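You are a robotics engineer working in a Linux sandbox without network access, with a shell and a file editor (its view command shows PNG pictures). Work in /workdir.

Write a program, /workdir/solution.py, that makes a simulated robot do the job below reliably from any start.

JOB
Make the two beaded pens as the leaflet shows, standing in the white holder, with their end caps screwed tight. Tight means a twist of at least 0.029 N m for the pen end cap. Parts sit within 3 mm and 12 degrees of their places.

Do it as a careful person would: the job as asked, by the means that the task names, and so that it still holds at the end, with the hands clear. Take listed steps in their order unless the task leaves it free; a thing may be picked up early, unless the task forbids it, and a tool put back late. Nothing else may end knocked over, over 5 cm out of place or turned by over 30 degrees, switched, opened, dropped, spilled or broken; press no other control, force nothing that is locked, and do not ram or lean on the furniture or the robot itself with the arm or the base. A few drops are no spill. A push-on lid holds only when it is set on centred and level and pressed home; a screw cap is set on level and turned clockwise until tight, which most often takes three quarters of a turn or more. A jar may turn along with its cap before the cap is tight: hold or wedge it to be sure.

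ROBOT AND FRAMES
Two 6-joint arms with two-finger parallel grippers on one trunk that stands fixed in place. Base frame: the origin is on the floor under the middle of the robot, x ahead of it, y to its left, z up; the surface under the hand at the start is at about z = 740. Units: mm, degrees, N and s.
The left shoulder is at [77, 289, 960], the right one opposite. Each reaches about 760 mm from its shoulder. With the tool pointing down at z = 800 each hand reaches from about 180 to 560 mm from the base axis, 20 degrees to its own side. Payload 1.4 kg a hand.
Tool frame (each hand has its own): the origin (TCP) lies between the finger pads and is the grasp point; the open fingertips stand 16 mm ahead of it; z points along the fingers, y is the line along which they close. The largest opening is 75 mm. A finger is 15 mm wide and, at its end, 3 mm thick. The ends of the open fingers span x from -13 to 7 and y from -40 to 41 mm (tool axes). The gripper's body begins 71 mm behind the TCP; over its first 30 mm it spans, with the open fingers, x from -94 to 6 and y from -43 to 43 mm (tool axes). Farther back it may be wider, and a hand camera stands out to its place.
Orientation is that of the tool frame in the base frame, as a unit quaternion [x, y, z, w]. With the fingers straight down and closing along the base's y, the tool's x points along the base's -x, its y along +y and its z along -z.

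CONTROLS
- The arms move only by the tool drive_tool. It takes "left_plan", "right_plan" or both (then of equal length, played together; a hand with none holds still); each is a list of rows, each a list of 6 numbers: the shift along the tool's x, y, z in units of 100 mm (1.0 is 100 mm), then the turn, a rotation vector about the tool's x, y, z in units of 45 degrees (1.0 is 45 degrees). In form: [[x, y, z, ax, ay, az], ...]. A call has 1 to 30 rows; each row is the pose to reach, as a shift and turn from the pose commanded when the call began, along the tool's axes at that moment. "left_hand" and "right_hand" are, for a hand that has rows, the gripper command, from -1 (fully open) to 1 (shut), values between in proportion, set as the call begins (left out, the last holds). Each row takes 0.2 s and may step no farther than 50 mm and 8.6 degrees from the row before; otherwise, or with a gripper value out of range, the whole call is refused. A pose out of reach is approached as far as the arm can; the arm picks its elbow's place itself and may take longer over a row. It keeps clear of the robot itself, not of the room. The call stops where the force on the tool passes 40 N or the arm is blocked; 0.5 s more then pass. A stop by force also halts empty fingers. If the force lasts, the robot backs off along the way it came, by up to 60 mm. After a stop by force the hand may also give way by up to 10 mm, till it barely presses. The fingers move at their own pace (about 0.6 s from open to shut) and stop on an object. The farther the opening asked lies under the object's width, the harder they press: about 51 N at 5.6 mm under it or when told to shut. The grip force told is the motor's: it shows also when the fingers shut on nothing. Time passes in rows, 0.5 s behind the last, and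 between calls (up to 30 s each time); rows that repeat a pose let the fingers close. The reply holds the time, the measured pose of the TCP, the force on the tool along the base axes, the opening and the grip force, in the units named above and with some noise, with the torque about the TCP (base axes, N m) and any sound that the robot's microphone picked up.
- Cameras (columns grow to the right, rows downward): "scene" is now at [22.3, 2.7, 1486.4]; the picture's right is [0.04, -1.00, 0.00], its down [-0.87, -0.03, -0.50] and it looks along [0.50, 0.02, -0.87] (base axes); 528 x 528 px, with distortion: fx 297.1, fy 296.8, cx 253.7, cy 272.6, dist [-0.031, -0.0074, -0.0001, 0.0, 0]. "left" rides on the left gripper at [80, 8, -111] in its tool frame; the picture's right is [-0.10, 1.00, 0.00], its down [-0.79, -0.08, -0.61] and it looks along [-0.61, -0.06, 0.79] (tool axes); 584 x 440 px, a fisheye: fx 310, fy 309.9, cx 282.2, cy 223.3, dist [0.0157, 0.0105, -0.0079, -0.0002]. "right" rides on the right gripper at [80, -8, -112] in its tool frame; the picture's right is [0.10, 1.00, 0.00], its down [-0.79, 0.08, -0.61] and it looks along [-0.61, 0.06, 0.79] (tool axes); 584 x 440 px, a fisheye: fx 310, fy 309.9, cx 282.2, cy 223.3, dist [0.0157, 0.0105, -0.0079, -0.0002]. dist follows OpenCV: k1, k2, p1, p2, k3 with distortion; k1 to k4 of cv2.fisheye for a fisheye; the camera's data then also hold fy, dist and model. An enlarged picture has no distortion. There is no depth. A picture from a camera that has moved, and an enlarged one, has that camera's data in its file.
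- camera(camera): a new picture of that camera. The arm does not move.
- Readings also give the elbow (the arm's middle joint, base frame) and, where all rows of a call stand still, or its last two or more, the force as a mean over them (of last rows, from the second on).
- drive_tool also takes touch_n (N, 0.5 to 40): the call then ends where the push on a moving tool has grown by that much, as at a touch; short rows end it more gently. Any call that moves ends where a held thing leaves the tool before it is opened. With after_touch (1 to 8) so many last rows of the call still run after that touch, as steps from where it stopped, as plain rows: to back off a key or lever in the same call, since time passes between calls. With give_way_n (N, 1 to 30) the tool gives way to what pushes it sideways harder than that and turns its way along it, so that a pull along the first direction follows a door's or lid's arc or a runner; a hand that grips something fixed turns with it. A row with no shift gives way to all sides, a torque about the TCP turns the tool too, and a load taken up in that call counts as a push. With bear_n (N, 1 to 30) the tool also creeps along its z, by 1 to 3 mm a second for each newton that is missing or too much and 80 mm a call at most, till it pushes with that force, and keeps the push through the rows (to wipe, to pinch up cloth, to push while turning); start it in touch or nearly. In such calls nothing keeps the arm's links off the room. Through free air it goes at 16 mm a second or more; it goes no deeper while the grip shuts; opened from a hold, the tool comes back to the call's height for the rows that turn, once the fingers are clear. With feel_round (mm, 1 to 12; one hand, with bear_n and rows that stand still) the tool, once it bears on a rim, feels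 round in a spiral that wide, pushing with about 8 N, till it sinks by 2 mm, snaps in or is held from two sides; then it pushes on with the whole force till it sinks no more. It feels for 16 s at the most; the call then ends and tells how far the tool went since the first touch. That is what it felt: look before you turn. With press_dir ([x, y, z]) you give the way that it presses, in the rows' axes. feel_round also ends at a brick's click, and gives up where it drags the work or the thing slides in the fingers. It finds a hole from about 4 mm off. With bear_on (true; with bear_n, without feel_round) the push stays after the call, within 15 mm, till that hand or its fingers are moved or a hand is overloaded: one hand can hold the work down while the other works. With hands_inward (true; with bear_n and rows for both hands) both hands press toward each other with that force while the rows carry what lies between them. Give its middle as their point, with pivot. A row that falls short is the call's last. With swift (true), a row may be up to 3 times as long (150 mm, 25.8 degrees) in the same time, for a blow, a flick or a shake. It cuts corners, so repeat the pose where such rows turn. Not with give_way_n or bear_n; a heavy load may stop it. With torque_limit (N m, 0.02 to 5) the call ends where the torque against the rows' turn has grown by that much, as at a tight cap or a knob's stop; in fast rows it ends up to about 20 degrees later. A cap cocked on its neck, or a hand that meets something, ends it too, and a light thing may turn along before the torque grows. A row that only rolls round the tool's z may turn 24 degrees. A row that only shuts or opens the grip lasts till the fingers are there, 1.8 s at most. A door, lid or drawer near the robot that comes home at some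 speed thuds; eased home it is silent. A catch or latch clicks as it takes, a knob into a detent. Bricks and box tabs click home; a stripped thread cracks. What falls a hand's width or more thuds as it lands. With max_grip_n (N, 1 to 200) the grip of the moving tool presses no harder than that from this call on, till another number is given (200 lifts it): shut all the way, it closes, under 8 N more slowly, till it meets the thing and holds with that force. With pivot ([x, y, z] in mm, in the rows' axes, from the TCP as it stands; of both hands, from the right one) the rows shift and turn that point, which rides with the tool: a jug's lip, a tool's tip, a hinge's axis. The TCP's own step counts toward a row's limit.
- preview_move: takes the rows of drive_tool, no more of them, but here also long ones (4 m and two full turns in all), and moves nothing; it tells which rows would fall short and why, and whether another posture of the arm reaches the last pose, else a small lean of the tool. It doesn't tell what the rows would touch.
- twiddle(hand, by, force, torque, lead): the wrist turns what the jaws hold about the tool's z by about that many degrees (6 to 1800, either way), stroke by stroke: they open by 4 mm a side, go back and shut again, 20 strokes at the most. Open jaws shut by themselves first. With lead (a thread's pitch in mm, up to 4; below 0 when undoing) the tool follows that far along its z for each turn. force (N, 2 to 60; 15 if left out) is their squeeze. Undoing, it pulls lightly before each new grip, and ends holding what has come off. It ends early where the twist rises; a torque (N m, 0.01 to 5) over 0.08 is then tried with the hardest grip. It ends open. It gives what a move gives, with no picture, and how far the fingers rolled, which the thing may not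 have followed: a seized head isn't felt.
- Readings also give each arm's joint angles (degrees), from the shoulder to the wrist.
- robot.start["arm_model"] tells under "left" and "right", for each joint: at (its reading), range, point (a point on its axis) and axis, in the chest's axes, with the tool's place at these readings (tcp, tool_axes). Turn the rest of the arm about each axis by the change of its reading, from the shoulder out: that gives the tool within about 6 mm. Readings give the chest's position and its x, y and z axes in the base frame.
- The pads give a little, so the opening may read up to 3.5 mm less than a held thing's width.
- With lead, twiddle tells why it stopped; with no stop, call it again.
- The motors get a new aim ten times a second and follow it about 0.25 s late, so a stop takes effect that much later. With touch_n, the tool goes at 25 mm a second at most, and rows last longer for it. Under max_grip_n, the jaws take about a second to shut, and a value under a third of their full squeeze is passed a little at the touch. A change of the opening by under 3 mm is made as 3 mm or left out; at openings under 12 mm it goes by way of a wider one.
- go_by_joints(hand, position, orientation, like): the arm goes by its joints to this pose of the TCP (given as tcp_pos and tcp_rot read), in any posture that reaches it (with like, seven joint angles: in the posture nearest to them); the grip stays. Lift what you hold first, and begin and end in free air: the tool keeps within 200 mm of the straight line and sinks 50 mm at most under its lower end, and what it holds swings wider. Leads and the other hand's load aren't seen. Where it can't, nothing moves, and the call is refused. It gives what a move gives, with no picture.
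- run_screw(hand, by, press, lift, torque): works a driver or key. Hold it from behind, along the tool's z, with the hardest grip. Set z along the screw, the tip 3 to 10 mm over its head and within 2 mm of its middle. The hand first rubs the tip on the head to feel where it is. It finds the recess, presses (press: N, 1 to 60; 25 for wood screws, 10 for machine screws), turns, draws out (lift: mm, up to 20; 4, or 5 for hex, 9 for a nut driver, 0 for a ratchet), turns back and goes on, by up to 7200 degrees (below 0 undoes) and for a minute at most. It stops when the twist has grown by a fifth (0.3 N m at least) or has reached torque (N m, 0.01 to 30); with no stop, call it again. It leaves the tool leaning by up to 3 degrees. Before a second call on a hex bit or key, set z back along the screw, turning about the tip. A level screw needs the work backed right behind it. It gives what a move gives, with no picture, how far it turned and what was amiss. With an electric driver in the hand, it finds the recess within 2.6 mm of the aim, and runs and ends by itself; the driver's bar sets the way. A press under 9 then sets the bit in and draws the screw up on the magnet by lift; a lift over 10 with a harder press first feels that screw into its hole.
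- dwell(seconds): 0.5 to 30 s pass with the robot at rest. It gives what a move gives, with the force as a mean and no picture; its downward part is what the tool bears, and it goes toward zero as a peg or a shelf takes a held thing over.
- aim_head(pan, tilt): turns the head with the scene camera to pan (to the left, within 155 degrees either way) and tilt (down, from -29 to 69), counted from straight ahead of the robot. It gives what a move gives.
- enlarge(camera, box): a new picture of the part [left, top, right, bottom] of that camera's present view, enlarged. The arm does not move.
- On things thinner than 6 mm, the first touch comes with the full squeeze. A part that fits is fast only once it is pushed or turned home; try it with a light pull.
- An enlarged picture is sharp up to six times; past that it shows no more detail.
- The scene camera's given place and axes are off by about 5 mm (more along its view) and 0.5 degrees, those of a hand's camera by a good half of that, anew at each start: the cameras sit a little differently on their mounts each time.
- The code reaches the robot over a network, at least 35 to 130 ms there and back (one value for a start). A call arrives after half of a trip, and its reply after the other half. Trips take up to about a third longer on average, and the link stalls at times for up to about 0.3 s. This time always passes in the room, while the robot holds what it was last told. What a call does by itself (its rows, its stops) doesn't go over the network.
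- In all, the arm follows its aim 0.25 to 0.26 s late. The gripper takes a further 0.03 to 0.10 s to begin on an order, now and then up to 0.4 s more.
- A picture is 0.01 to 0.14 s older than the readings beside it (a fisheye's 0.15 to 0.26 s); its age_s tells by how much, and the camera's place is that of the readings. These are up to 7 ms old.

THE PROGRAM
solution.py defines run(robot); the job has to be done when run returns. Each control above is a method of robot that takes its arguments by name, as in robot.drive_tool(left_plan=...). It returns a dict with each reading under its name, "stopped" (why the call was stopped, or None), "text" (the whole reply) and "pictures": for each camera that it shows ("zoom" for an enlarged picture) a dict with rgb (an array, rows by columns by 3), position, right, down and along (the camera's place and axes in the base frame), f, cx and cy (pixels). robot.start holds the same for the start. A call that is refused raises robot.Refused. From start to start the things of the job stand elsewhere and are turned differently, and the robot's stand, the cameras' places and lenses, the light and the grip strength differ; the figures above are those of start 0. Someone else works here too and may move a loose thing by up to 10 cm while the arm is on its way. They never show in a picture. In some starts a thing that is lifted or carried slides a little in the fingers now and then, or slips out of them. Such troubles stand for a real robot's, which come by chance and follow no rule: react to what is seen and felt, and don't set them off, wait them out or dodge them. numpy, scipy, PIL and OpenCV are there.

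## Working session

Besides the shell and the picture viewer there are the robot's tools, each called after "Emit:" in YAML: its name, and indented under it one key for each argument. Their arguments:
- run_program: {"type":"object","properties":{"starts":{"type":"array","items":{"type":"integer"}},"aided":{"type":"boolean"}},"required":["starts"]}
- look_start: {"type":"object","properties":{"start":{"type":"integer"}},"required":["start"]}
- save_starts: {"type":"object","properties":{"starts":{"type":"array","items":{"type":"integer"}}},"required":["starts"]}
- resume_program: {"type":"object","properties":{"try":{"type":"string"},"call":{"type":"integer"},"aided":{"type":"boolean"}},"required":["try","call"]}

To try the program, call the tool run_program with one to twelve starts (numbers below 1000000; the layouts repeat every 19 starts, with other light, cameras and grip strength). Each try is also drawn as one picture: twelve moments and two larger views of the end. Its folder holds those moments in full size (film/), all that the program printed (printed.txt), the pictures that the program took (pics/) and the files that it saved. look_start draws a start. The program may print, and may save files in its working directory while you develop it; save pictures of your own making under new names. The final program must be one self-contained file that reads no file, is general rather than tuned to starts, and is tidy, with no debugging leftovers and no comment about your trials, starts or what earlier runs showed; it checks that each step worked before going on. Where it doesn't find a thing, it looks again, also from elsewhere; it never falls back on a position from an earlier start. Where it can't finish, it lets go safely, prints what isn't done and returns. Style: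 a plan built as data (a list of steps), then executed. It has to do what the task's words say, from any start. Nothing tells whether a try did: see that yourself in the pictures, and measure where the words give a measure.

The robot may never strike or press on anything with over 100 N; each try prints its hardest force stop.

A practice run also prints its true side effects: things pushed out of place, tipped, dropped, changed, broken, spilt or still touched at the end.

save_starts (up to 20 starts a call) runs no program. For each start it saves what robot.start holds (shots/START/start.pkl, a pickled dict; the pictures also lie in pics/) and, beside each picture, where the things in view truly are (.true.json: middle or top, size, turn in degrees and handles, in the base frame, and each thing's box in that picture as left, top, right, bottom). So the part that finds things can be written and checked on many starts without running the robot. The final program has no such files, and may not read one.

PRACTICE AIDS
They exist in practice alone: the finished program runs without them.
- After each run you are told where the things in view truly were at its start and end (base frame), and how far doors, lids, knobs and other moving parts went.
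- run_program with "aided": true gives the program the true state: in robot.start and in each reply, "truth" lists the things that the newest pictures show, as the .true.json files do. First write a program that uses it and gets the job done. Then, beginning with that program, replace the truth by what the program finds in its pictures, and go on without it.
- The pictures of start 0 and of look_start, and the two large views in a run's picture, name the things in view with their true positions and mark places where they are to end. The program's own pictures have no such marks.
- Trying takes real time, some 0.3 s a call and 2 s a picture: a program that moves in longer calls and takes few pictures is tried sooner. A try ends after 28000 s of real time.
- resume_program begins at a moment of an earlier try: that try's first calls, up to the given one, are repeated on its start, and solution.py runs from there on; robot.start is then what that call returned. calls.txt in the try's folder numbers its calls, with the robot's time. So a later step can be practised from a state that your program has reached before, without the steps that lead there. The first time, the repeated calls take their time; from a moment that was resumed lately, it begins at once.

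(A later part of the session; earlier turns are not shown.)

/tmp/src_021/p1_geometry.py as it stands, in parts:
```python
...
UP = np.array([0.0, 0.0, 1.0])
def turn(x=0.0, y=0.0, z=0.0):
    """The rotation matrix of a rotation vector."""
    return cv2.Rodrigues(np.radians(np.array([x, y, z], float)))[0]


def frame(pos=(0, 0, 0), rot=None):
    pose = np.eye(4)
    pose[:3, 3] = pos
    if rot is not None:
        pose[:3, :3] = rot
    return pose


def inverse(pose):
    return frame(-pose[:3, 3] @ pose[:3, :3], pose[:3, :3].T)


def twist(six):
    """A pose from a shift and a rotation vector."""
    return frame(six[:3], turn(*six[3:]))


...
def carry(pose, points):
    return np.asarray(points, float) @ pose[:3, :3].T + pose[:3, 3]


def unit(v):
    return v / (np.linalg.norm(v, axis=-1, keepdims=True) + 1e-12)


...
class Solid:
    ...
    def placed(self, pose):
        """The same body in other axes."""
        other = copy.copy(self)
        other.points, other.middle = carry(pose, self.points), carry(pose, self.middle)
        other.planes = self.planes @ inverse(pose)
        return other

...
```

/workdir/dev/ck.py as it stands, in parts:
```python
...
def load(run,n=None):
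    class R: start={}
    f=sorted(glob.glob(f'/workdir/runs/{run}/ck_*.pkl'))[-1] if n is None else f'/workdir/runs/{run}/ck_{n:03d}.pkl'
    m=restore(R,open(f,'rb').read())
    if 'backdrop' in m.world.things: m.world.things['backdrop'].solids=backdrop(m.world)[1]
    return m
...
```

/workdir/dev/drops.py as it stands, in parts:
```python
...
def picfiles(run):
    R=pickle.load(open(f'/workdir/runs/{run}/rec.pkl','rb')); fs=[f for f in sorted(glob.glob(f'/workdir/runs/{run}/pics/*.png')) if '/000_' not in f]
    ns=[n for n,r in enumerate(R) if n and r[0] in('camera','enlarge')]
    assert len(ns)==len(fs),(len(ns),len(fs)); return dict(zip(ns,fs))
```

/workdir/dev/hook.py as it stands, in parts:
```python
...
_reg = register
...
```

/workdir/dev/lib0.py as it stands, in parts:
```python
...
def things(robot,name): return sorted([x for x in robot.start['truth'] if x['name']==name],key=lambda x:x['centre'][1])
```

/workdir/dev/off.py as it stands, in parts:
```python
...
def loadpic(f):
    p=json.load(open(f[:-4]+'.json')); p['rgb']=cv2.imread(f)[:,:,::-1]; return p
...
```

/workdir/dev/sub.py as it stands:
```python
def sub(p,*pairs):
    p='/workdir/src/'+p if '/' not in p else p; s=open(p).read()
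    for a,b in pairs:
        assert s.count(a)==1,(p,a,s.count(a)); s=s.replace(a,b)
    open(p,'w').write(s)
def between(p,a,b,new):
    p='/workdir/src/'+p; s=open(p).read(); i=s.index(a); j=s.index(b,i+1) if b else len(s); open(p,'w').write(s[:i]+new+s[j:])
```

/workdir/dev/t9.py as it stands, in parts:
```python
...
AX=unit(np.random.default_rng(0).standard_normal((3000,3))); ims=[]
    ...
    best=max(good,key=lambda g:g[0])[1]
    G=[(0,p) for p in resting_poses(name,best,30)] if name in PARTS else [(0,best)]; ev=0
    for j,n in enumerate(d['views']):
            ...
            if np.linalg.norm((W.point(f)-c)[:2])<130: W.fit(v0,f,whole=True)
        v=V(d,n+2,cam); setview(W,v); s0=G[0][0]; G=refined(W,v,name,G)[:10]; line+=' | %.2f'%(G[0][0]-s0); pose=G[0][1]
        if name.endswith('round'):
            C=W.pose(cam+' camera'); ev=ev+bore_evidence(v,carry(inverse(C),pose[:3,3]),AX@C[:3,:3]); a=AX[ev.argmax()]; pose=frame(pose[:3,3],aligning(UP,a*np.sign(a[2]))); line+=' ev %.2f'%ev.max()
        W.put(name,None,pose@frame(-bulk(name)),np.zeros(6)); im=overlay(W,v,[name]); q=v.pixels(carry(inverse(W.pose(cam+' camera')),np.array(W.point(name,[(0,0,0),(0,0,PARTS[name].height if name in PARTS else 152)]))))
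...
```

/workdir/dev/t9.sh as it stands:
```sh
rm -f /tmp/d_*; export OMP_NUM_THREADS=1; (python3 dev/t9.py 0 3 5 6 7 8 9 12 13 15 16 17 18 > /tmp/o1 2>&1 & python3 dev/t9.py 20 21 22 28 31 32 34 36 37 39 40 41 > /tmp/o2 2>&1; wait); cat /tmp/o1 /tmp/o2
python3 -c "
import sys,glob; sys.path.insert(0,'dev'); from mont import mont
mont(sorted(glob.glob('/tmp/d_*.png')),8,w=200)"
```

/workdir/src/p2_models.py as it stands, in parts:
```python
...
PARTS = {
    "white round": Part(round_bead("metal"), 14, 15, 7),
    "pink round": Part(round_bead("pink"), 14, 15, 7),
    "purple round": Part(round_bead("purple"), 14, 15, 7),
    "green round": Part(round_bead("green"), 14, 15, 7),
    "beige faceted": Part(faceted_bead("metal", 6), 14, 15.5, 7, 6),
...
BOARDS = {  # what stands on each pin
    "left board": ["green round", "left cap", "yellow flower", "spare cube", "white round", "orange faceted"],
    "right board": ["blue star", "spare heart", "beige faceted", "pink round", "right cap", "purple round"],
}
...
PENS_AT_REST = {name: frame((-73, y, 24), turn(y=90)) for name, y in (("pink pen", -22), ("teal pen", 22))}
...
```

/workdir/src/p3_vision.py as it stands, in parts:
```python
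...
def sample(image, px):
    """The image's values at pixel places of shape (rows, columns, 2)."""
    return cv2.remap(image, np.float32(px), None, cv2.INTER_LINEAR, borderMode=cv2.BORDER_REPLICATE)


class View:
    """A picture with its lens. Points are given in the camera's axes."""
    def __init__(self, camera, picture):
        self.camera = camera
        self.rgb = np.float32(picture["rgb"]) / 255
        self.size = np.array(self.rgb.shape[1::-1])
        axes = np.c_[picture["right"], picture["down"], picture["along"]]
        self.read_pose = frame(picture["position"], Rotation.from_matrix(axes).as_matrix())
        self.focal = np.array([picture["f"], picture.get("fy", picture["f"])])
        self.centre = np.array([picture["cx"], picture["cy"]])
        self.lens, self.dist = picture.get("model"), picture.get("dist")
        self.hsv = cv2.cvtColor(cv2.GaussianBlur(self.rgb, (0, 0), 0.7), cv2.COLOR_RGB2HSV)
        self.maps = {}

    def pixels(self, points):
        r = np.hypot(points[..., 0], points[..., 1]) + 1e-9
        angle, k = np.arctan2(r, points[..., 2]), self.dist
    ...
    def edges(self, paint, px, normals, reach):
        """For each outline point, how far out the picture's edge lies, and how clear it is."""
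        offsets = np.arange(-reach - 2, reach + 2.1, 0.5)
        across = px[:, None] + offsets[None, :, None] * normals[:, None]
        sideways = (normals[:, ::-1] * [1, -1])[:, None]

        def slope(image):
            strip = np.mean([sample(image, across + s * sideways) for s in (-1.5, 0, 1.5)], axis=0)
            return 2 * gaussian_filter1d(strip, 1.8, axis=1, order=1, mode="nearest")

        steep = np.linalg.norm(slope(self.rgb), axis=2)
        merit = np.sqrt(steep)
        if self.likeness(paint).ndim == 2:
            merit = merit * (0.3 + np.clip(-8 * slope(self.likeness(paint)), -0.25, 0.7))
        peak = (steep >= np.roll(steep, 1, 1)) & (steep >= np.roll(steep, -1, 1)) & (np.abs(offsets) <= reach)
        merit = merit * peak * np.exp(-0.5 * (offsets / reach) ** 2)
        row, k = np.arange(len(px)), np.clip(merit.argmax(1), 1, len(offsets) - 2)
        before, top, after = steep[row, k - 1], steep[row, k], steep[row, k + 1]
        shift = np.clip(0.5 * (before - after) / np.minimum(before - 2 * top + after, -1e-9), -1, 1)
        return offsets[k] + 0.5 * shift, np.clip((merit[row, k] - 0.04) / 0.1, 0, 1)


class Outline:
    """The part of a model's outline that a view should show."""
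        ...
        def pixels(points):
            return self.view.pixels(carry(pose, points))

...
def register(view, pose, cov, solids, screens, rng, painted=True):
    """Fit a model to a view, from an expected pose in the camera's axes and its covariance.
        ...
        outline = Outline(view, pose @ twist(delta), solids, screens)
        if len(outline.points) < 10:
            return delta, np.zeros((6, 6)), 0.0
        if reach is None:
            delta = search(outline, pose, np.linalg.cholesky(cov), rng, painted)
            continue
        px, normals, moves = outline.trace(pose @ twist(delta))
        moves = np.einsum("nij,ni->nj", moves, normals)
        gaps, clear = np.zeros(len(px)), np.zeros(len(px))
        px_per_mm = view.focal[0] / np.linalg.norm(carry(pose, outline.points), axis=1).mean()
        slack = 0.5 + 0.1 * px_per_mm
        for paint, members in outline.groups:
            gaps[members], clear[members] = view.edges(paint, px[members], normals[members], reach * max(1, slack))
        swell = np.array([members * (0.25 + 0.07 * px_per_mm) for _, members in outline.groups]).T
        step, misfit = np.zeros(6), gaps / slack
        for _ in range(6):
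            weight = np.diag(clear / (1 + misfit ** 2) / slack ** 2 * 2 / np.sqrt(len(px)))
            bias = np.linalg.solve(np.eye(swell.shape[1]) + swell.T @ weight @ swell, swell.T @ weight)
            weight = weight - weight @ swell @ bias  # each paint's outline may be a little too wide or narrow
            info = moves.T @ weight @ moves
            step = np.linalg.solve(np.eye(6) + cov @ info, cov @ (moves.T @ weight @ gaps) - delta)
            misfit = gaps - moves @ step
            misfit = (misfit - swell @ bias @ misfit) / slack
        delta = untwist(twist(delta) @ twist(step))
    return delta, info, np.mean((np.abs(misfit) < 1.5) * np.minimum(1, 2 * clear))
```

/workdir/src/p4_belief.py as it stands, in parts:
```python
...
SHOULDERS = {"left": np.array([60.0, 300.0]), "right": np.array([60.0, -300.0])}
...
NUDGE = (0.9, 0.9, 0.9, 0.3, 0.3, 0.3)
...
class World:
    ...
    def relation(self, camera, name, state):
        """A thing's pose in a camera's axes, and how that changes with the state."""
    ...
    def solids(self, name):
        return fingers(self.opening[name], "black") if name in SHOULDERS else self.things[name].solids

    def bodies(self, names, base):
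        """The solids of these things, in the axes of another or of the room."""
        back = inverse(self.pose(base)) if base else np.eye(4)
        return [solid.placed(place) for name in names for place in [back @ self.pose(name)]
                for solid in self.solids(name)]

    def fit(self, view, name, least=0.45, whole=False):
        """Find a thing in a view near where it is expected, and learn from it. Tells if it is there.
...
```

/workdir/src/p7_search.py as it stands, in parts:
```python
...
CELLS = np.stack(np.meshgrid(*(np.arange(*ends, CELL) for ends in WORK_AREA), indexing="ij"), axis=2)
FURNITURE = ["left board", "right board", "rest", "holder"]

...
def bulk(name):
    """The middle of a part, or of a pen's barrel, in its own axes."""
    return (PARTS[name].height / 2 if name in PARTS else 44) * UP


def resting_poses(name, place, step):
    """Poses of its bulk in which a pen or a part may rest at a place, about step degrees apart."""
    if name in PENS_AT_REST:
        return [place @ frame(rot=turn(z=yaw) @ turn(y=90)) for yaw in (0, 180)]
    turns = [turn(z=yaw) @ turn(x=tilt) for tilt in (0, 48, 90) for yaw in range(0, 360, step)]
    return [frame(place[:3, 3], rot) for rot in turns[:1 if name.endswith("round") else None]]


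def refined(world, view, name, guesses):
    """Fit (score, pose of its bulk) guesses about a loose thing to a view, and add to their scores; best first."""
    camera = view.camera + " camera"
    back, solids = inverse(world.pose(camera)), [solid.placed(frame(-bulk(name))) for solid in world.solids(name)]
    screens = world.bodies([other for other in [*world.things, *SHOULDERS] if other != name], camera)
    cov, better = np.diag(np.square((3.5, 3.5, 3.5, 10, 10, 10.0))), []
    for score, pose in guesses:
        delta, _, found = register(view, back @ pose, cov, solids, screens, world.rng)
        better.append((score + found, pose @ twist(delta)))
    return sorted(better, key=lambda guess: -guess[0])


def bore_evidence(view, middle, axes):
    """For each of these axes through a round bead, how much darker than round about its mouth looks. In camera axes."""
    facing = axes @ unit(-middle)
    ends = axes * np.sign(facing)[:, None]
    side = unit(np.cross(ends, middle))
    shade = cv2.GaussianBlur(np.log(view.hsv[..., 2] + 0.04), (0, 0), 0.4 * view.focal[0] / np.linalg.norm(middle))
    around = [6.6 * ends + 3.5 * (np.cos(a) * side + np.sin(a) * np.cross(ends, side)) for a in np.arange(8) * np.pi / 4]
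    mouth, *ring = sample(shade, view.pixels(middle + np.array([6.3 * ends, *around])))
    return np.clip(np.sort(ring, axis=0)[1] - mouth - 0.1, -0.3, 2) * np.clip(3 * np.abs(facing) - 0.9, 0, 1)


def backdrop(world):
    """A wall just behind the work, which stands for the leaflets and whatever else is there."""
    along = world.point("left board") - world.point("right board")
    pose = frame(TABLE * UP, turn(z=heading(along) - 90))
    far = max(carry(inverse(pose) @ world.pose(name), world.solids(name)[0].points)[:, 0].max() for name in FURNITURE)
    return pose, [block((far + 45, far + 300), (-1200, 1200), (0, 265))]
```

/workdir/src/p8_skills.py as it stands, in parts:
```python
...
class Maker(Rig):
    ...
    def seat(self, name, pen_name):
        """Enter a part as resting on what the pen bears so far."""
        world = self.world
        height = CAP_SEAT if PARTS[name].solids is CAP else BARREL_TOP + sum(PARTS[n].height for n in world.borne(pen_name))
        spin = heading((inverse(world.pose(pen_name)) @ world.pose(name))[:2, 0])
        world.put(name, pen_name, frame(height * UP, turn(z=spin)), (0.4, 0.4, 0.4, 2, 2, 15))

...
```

View /tmp/m0.png

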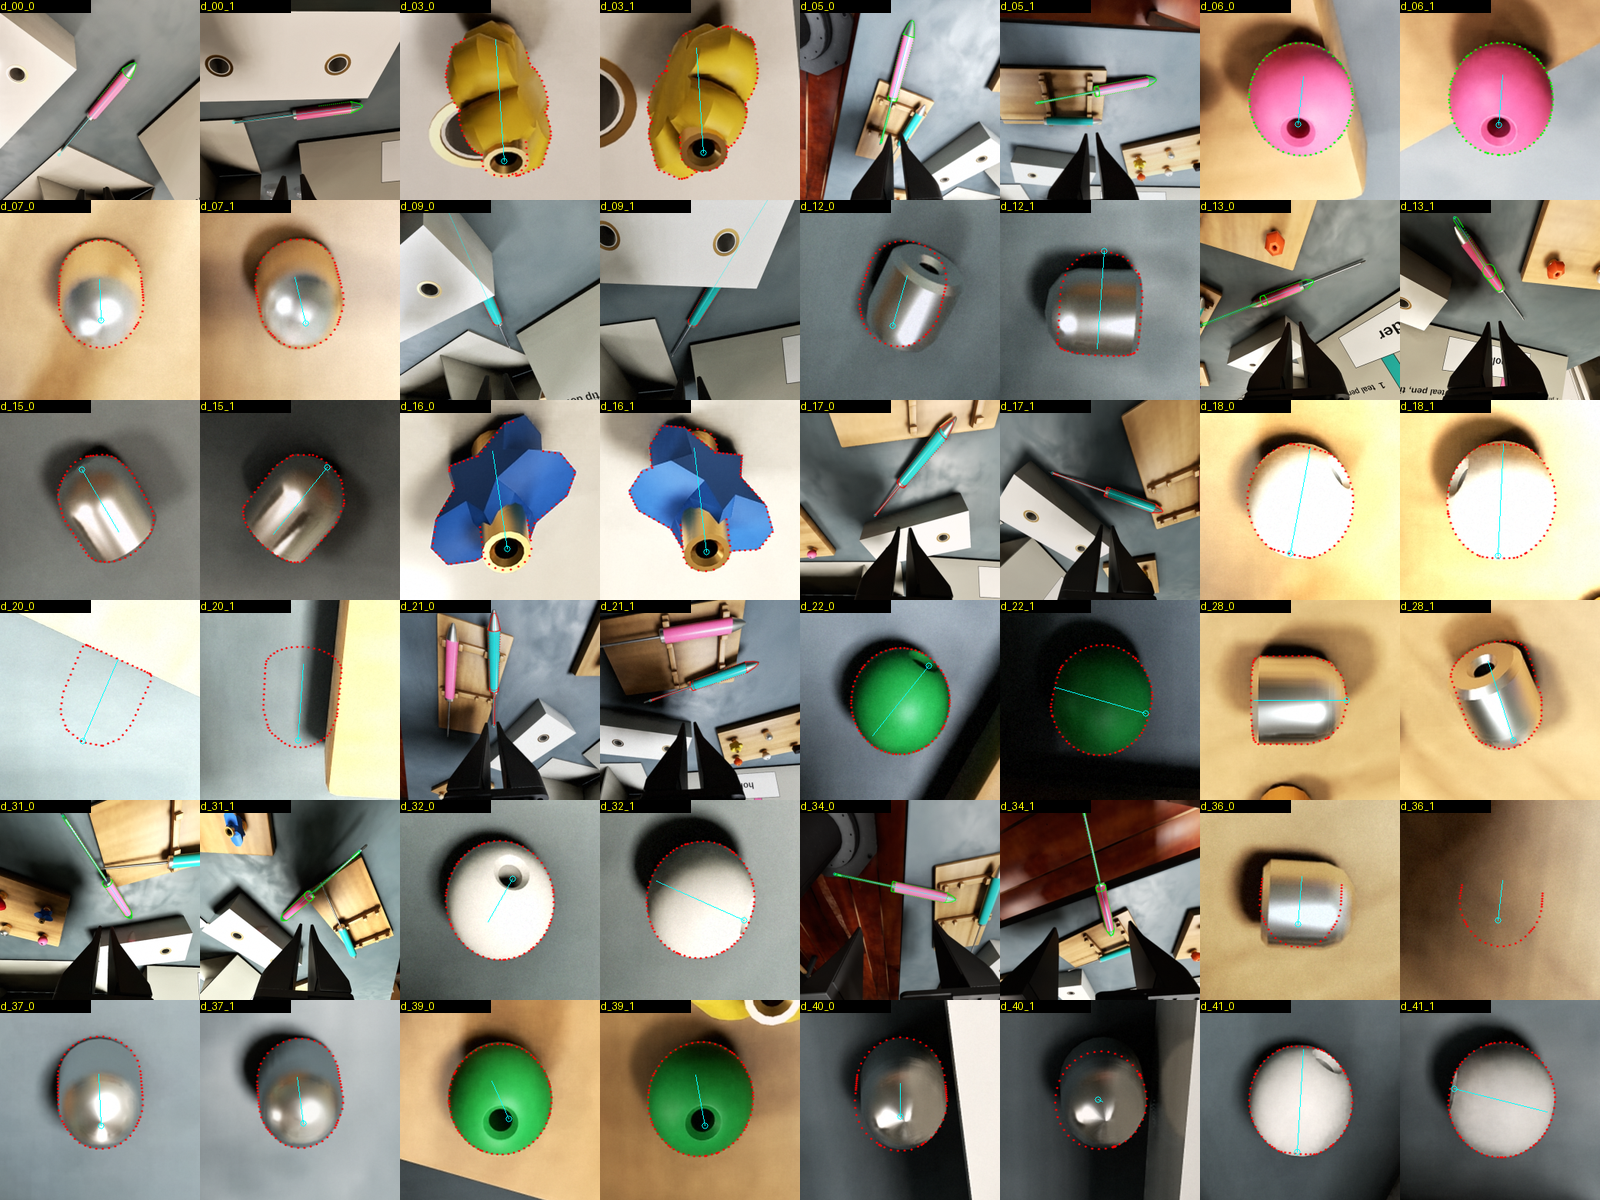

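```bash
cd /workdir; python3 - <<'E'
exec(open('dev/sub.py').read())
sub('p3_vision.py',('''        self.maps = {}
''','''        self.maps = {}
        slopes = np.gradient(cv2.GaussianBlur(self.rgb, (0, 0), 1), axis=(0, 1))
        self.grain = np.median(np.linalg.norm(slopes, axis=(0, 3)))
'''),('''"""For each outline point, how far out the picture's edge lies, and how clear it is."""''','''"""For each outline point, how far out the picture's edge lies, how clear and how steep it is."""'''),
("np.clip((merit[row, k] - 0.04) / 0.1, 0, 1)\n","np.clip((merit[row, k] - 0.04) / 0.1, 0, 1), top\n"),
("        gaps, clear = np.zeros(len(px)), np.zeros(len(px))\n","        gaps, clear, steep = np.zeros((3, len(px)))\n"),
("            gaps[members], clear[members] = view.edges(paint, px[members], normals[members], reach * max(1, slack))\n","            gaps[members], clear[members], steep[members] = view.edges(paint, px[members], normals[members],\n                                                                       reach * max(1, slack))\n"),
("    return delta, info, np.mean(","    globals()['DUMP'] = misfit, clear, steep, view.grain\n    return delta, info, np.mean("))
E
cat > dev/t10.py <<'E'
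exec(open('/workdir/dev/t8.py').read().split("if __name__")[0])
import re,copy
out=[]
def trial(W,v,name,tag,run):
    W=copy.deepcopy(W); pose,gain=W.relation(v.camera+' camera',name,W.state); wide=1.5*gain@W.cov@gain.T+np.diag(np.square(NUDGE)); every=[*W.things,*SHOULDERS]
    d,i,f=_reg(v,pose,wide,W.solids(name),W.bodies([o for o in every if o!=name],v.camera+' camera'),W.rng)
    if f>0: out.append((tag,name,run,f,*DUMP,d))
for run in sorted(glob.glob('/workdir/runs/021_*')+glob.glob('/workdir/runs/019_*')):
    run=run.split('/')[-1]
    for l in open(f'/workdir/runs/{run}/log.txt'):
        g=re.match(r' *(\d+) +[\d.]+ CHECKPOINT (thread|set_cap|stand_pen) (?:(?:left|right) (\w+ \w+) )?(\w+ pen)',l)
        if not g: continue
        n=int(g[1]); m=load(run,n); W=m.world; pen_=g[4]
        if n not in picfiles(run): continue
        f=picfiles(run)[n]; R=pickle.load(open(f'/workdir/runs/{run}/rec.pkl','rb')); v=View(R[n][1]['camera'],loadpic(f))
        if g[3]: trial(W,v,g[3],'T',run)
        if g[2]!='set_cap':
            for name in ['white round','beige faceted','left cap','right cap','green round','blue star']:
                if W.things[name].parent in BOARDS:
                    m2=copy.copy(m); m2.world=copy.deepcopy(W); m2.seat(name,pen_); trial(m2.world,v,name,'F',run)
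pickle.dump(out,open('/tmp/tf.pkl','wb'))
E
python3 dev/t10.py; cat > /tmp/a2.py <<'E'
import pickle,numpy as np
O=pickle.load(open('/tmp/tf.pkl','rb')); np.set_printoptions(precision=2,suppress=True,linewidth=200)
print('grain',np.percentile([o[7] for o in O],[0,25,50,75,100])*1000)
S={'old':lambda m,c,s,g:np.mean((abs(m)<1.5)*np.minimum(1,2*c)),
 'g2-4':lambda m,c,s,g:np.mean((abs(m)<1.5)*np.minimum(1,2*c)*np.clip(s/g/2-1,0,1)),
 'g1.5-3':lambda m,c,s,g:np.mean((abs(m)<1.5)*np.minimum(1,2*c)*np.clip(s/g/1.5-1,0,1)),
 'g2-4,m1':lambda m,c,s,g:np.mean((abs(m)<1)*np.minimum(1,2*c)*np.clip(s/g/2-1,0,1)),
 'abs':lambda m,c,s,g:np.mean((abs(m)<1.2)*np.minimum(1,2*c)*np.clip(s/0.012-0.7,0,1))}
for k,f in S.items():
  for grp in (('white round','beige faceted'),('left cap','right cap'),None):
    sel=[o for o in O if (o[1] in grp if grp else o[1] not in('white round','beige faceted','left cap','right cap'))]
    T=np.sort([f(*o[4:8]) for o in sel if o[0]=='T']);F=np.sort([f(*o[4:8]) for o in sel if o[0]=='F'])
    print(k,grp and grp[0],'T',len(T),T[:6],'F',len(F),np.median(F).round(2),F[-5:])
E
python3 /tmp/a2.py
```

```text
grain [2.44 3.28 4.13 5.62 7.72]
old white round T 16 [0.69 0.72 0.9  0.9  0.93 0.94] F 24 0.36 [0.49 0.5  0.53 0.55 0.67]
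old left cap T 5 [0.69 0.86 0.93 0.94 0.97] F 71 0.42 [0.64 0.65 0.66 0.68 0.72]
old None T 16 [0.63 0.82 0.85 0.86 0.86 0.91] F 70 0.13 [0.25 0.28 0.28 0.3  0.37]
g2-4 white round T 16 [0.59 0.71 0.78 0.88 0.91 0.93] F 24 0.24 [0.32 0.33 0.4  0.44 0.45]
g2-4 left cap T 5 [0.69 0.86 0.93 0.94 0.97] F 71 0.3 [0.47 0.53 0.53 0.53 0.58]
g2-4 None T 16 [0.63 0.82 0.85 0.86 0.86 0.91] F 70 0.13 [0.24 0.24 0.28 0.3  0.37]
g1.5-3 white round T 16 [0.61 0.72 0.81 0.9  0.93 0.93] F 24 0.26 [0.37 0.38 0.44 0.49 0.5 ]
g1.5-3 left cap T 5 [0.69 0.86 0.93 0.94 0.97] F 71 0.33 [0.48 0.54 0.54 0.56 0.61]
g1.5-3 None T 16 [0.63 0.82 0.85 0.86 0.86 0.91] F 70 0.13 [0.24 0.25 0.28 0.3  0.37]
g2-4,m1 white round T 16 [0.56 0.66 0.74 0.78 0.8  0.81] F 24 0.2 [0.26 0.27 0.29 0.3  0.3 ]
g2-4,m1 left cap T 5 [0.54 0.7  0.78 0.79 0.87] F 71 0.24 [0.39 0.4  0.43 0.48 0.49]
g2-4,m1 None T 16 [0.53 0.63 0.76 0.8  0.8  0.84] F 70 0.11 [0.18 0.2  0.22 0.26 0.29]
abs white round T 16 [0.56 0.66 0.8  0.82 0.89 0.9 ] F 24 0.21 [0.26 0.3  0.33 0.37 0.4 ]
abs left cap T 5 [0.62 0.79 0.84 0.88 0.94] F 71 0.26 [0.43 0.44 0.47 0.51 0.53]
abs None T 16 [0.59 0.72 0.8  0.81 0.86 0.87] F 70 0.11 [0.2  0.21 0.26 0.29 0.33]
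```

```bash
cd /workdir; python3 - <<'E'
exec(open('dev/sub.py').read())
sub('p3_vision.py',('''"""For each outline point, how far out the picture's edge lies, how clear and how steep it is."""''','''"""For each outline point, how far out the picture's edge lies, and how clear it is."""'''),
("        return offsets[k] + 0.5 * shift, np.clip((merit[row, k] - 0.04) / 0.1, 0, 1), top\n","        clear = np.minimum((merit[row, k] - 0.04) / 0.1, top / self.grain / 4 - 0.5)\n        return offsets[k] + 0.5 * shift, np.clip(clear, 0, 1)\n"),
("        gaps, clear, steep = np.zeros((3, len(px)))\n","        gaps, clear = np.zeros((2, len(px)))\n"),
("            gaps[members], clear[members], steep[members] = view.edges(paint, px[members], normals[members],\n                                                                       reach * max(1, slack))\n","            gaps[members], clear[members] = view.edges(paint, px[members], normals[members], reach * max(1, slack))\n"),
("    globals()['DUMP'] = misfit, clear, steep, view.grain\n",""),
("self.grain = np.median(np.linalg.norm(slopes, axis=(0, 3)))","self.grain = np.clip(np.median(np.linalg.norm(slopes, axis=(0, 3))), 0.002, 0.007)"))
between('p7_search.py','def resting_poses(','def backdrop(','''def resting_poses(name, place, step):
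    """Poses of its bulk in which a pen or a part may rest at a place, about step degrees apart."""
    if name in PENS_AT_REST:
        return [place @ frame(rot=turn(z=yaw) @ turn(y=90)) for yaw in (0, 180)]
    turns = [turn(z=yaw) @ turn(x=tilt) for tilt in ((0, 52, 90) if PARTS[name].faces > 2 else (0, 90))
             for yaw in range(0, 360, step) if tilt or PARTS[name].faces or not yaw]
    return [frame(place[:3, 3], rot) for rot in turns[:1 if name.endswith("round") else None]]


def refined(world, view, name, guesses):
    """Fit (score, pose of its bulk) guesses about a loose thing to a view, and add to their scores; best first."""
    camera = view.camera + " camera"
    back, solids = inverse(world.pose(camera)), [solid.placed(frame(-bulk(name))) for solid in world.solids(name)]
    screens = world.bodies([other for other in [*world.things, *SHOULDERS] if other != name], camera)
    cov, fits = np.diag(np.square((3.5, 3.5, 3.5, *[2.0 if name in PARTS else 9.0] * 3))), []
    for score, pose in guesses:
        spin = np.r_[0, 0, 0, 12 * pose[2, :3]]
        delta, _, found = register(view, back @ pose, cov + np.outer(spin, spin), solids, screens, world.rng)
        pose = pose @ twist(delta)
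        fits.append((score, found, len(Outline(view, back @ pose, solids, screens).points), pose))
    longest = max(fit[2] for fit in fits) + 1
    return sorted([(score + (found - 0.5) * length / longest, pose) for score, found, length, pose in fits],
                  key=lambda guess: -guess[0])


def bore_evidence(world, view, middle):
    """For each of the AXES through a round bead, how much darker its mouth looks than the bead round about."""
    camera_pose = world.pose(view.camera + " camera")
    sight = camera_pose[:3, 3] - middle
    facing = AXES @ unit(sight)
    ends = AXES * np.sign(facing)[:, None]
    side = unit(np.cross(ends, sight))
    shade = cv2.GaussianBlur(np.log(view.hsv[..., 2] + 0.04), (0, 0), 0.6 * view.focal[0] / np.linalg.norm(sight))
    around = [6.6 * ends + 3.5 * (np.cos(a) * side + np.sin(a) * np.cross(ends, side)) for a in np.arange(8) * np.pi / 4]
    mouth, *ring = sample(shade, view.pixels(carry(inverse(camera_pose), middle + np.array([6.2 * ends, *around]))))
    return np.maximum(np.sort(ring, axis=0)[1] - mouth - 0.1, -0.3) * np.clip(3 * np.abs(facing) - 0.6, 0, 1)


def bore_axis(evidence):
    """The axis that the evidence points to; a bead that stands nearly upright stands on its end."""
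    likely = AXES[evidence >= evidence.max() - 0.25 * abs(evidence.max())]
    axis = unit((likely * np.sign(likely @ AXES[evidence.argmax()])[:, None]).mean(0))
    return UP if abs(axis[2]) > 0.96 else axis * np.copysign(1, axis[2])


''')
sub('p7_search.py',("FURNITURE = [","AXES = unit(np.random.default_rng(0).standard_normal((6000, 3)))\nFURNITURE = ["))
sub('/workdir/dev/t9.py',("    G=[(0,p) for p in resting_poses(name,best,30)] if name in PARTS else [(0,best)]; ev=0","    pl=[p for p,g in zip(P,S) if g[1] is best][0]; G=refined(W,v,name,[(0,p) for p in resting_poses(name,pl if name not in PARTS else best,30)]); ev=0"),
("C=W.pose(cam+' camera'); ev=ev+bore_evidence(v,carry(inverse(C),pose[:3,3]),AX@C[:3,:3]); a=AX[ev.argmax()];","ev=ev+bore_evidence(W,v,pose[:3,3]); a=bore_axis(ev);"),("[:10]; line","[:14]; line"))
E
bash dev/t9.sh
```

```text
0 pink pen       0.18* -0.08* | 0.19 | 0.21 tilt 90 true 90 dz 1.3 1s
3 yellow flower  0.21* 0.20* | 0.32 | 0.35 tilt 2 true 0 dz -3.5 5s
5 pink pen       0.38* 0.07* | 0.32 | 0.30 tilt 79 true 79 dz 0.8 1s
6 pink round     0.40* 0.44* | 0.49 ev 0.94 | 0.49 ev 1.81 tilt 0 true 180 dz 0.6 1s
7 left cap       0.35* 0.12 0.00 0.30 0.16 -0.05 -0.12 0.18 | 0.41 | 0.47 tilt 0 true 0 dz 1.7 3s
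8 white round    -0.23 -0.12 -0.19 0.05 -0.13 -0.21 -0.29 -0.19
9 teal pen       0.38* 0.42* | 0.45 | 0.44 tilt 88 true 90 dz 2.5 1s
12 left cap       0.02 0.17* -0.01 -0.07 0.10 -0.07 0.08 0.11 | -0.01 | 0.42 tilt 88 true 90 dz -0.1 4s
13 pink pen       0.27* 0.31* | 0.19 | 0.23 tilt 102 true 90 dz -5.5 1s
15 right cap      0.06* 0.02 -0.01 -0.14 0.03 -0.11 -0.07 -0.16 | 0.39 | 0.47 tilt 92 true 90 dz -0.7 3s
16 blue star      0.24* 0.22* | 0.37 | 0.41 tilt 0 true 0 dz 1.0 4s
17 teal pen       0.41* 0.33* | 0.20 | 0.36 tilt 101 true 96 dz -5.0 1s
18 white round    0.40* 0.20 0.11 -0.03 -0.22 -0.34 -0.33 -0.04 | 0.41 ev 0.00 | 0.48 ev 0.00 tilt 62 true 90 dz 1.5 1s
20 left cap       -0.08 -0.12 0.11 0.25 0.05 -0.03 -0.09 -0.16
21 teal pen       0.30* 0.33* | 0.25 | 0.23 tilt 102 true 98 dz -12.1 1s
22 green round    0.47* 0.47* | 0.49 ev 0.04 | 0.28 ev 0.03 tilt 90 true 90 dz 1.0 1s
28 right cap      0.26* -0.06 -0.16 -0.21 -0.07 -0.16 -0.02 -0.16 | 0.16 | 0.32 tilt 91 true 90 dz -0.0 3s
31 pink pen       0.42* 0.38* | 0.09 | 0.33 tilt 74 true 78 dz 0.3 1s
32 white round    0.35* -0.05 0.09 -0.16 -0.09 0.09 -0.19 -0.13 | 0.45 ev 1.73 | 0.48 ev 1.61 tilt 57 true 64 dz 0.9 1s
34 pink pen       0.30* 0.32* | 0.38 | 0.22 tilt 96 true 105 dz 5.7 1s
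36 right cap      0.31* -0.10 0.22 0.06 -0.08 0.23 0.02 -0.05 | 0.21 | -0.32 tilt 1 true 90 dz -1.6 3s
37 left cap       0.21* 0.14 -0.01 -0.08 -0.02 0.09 0.00 -0.06 | 0.43 | 0.46 tilt 1 true 0 dz 1.9 3s
39 green round    0.39* 0.45* | 0.45 ev 2.03 | 0.41 ev 4.15 tilt 0 true 0 dz -0.0 1s
40 right cap      -0.03 0.10 0.40* 0.23 0.07 0.12 0.06 0.08 | -0.00 | 0.04 tilt 90 true 0 dz 12.9 3s
41 white round    -0.12 -0.26 -0.10 0.37* 0.04 -0.24 -0.09 -0.09 | 0.49 ev 0.00 | 0.48 ev 0.00 tilt 70 true 90 dz 1.3 1s
```

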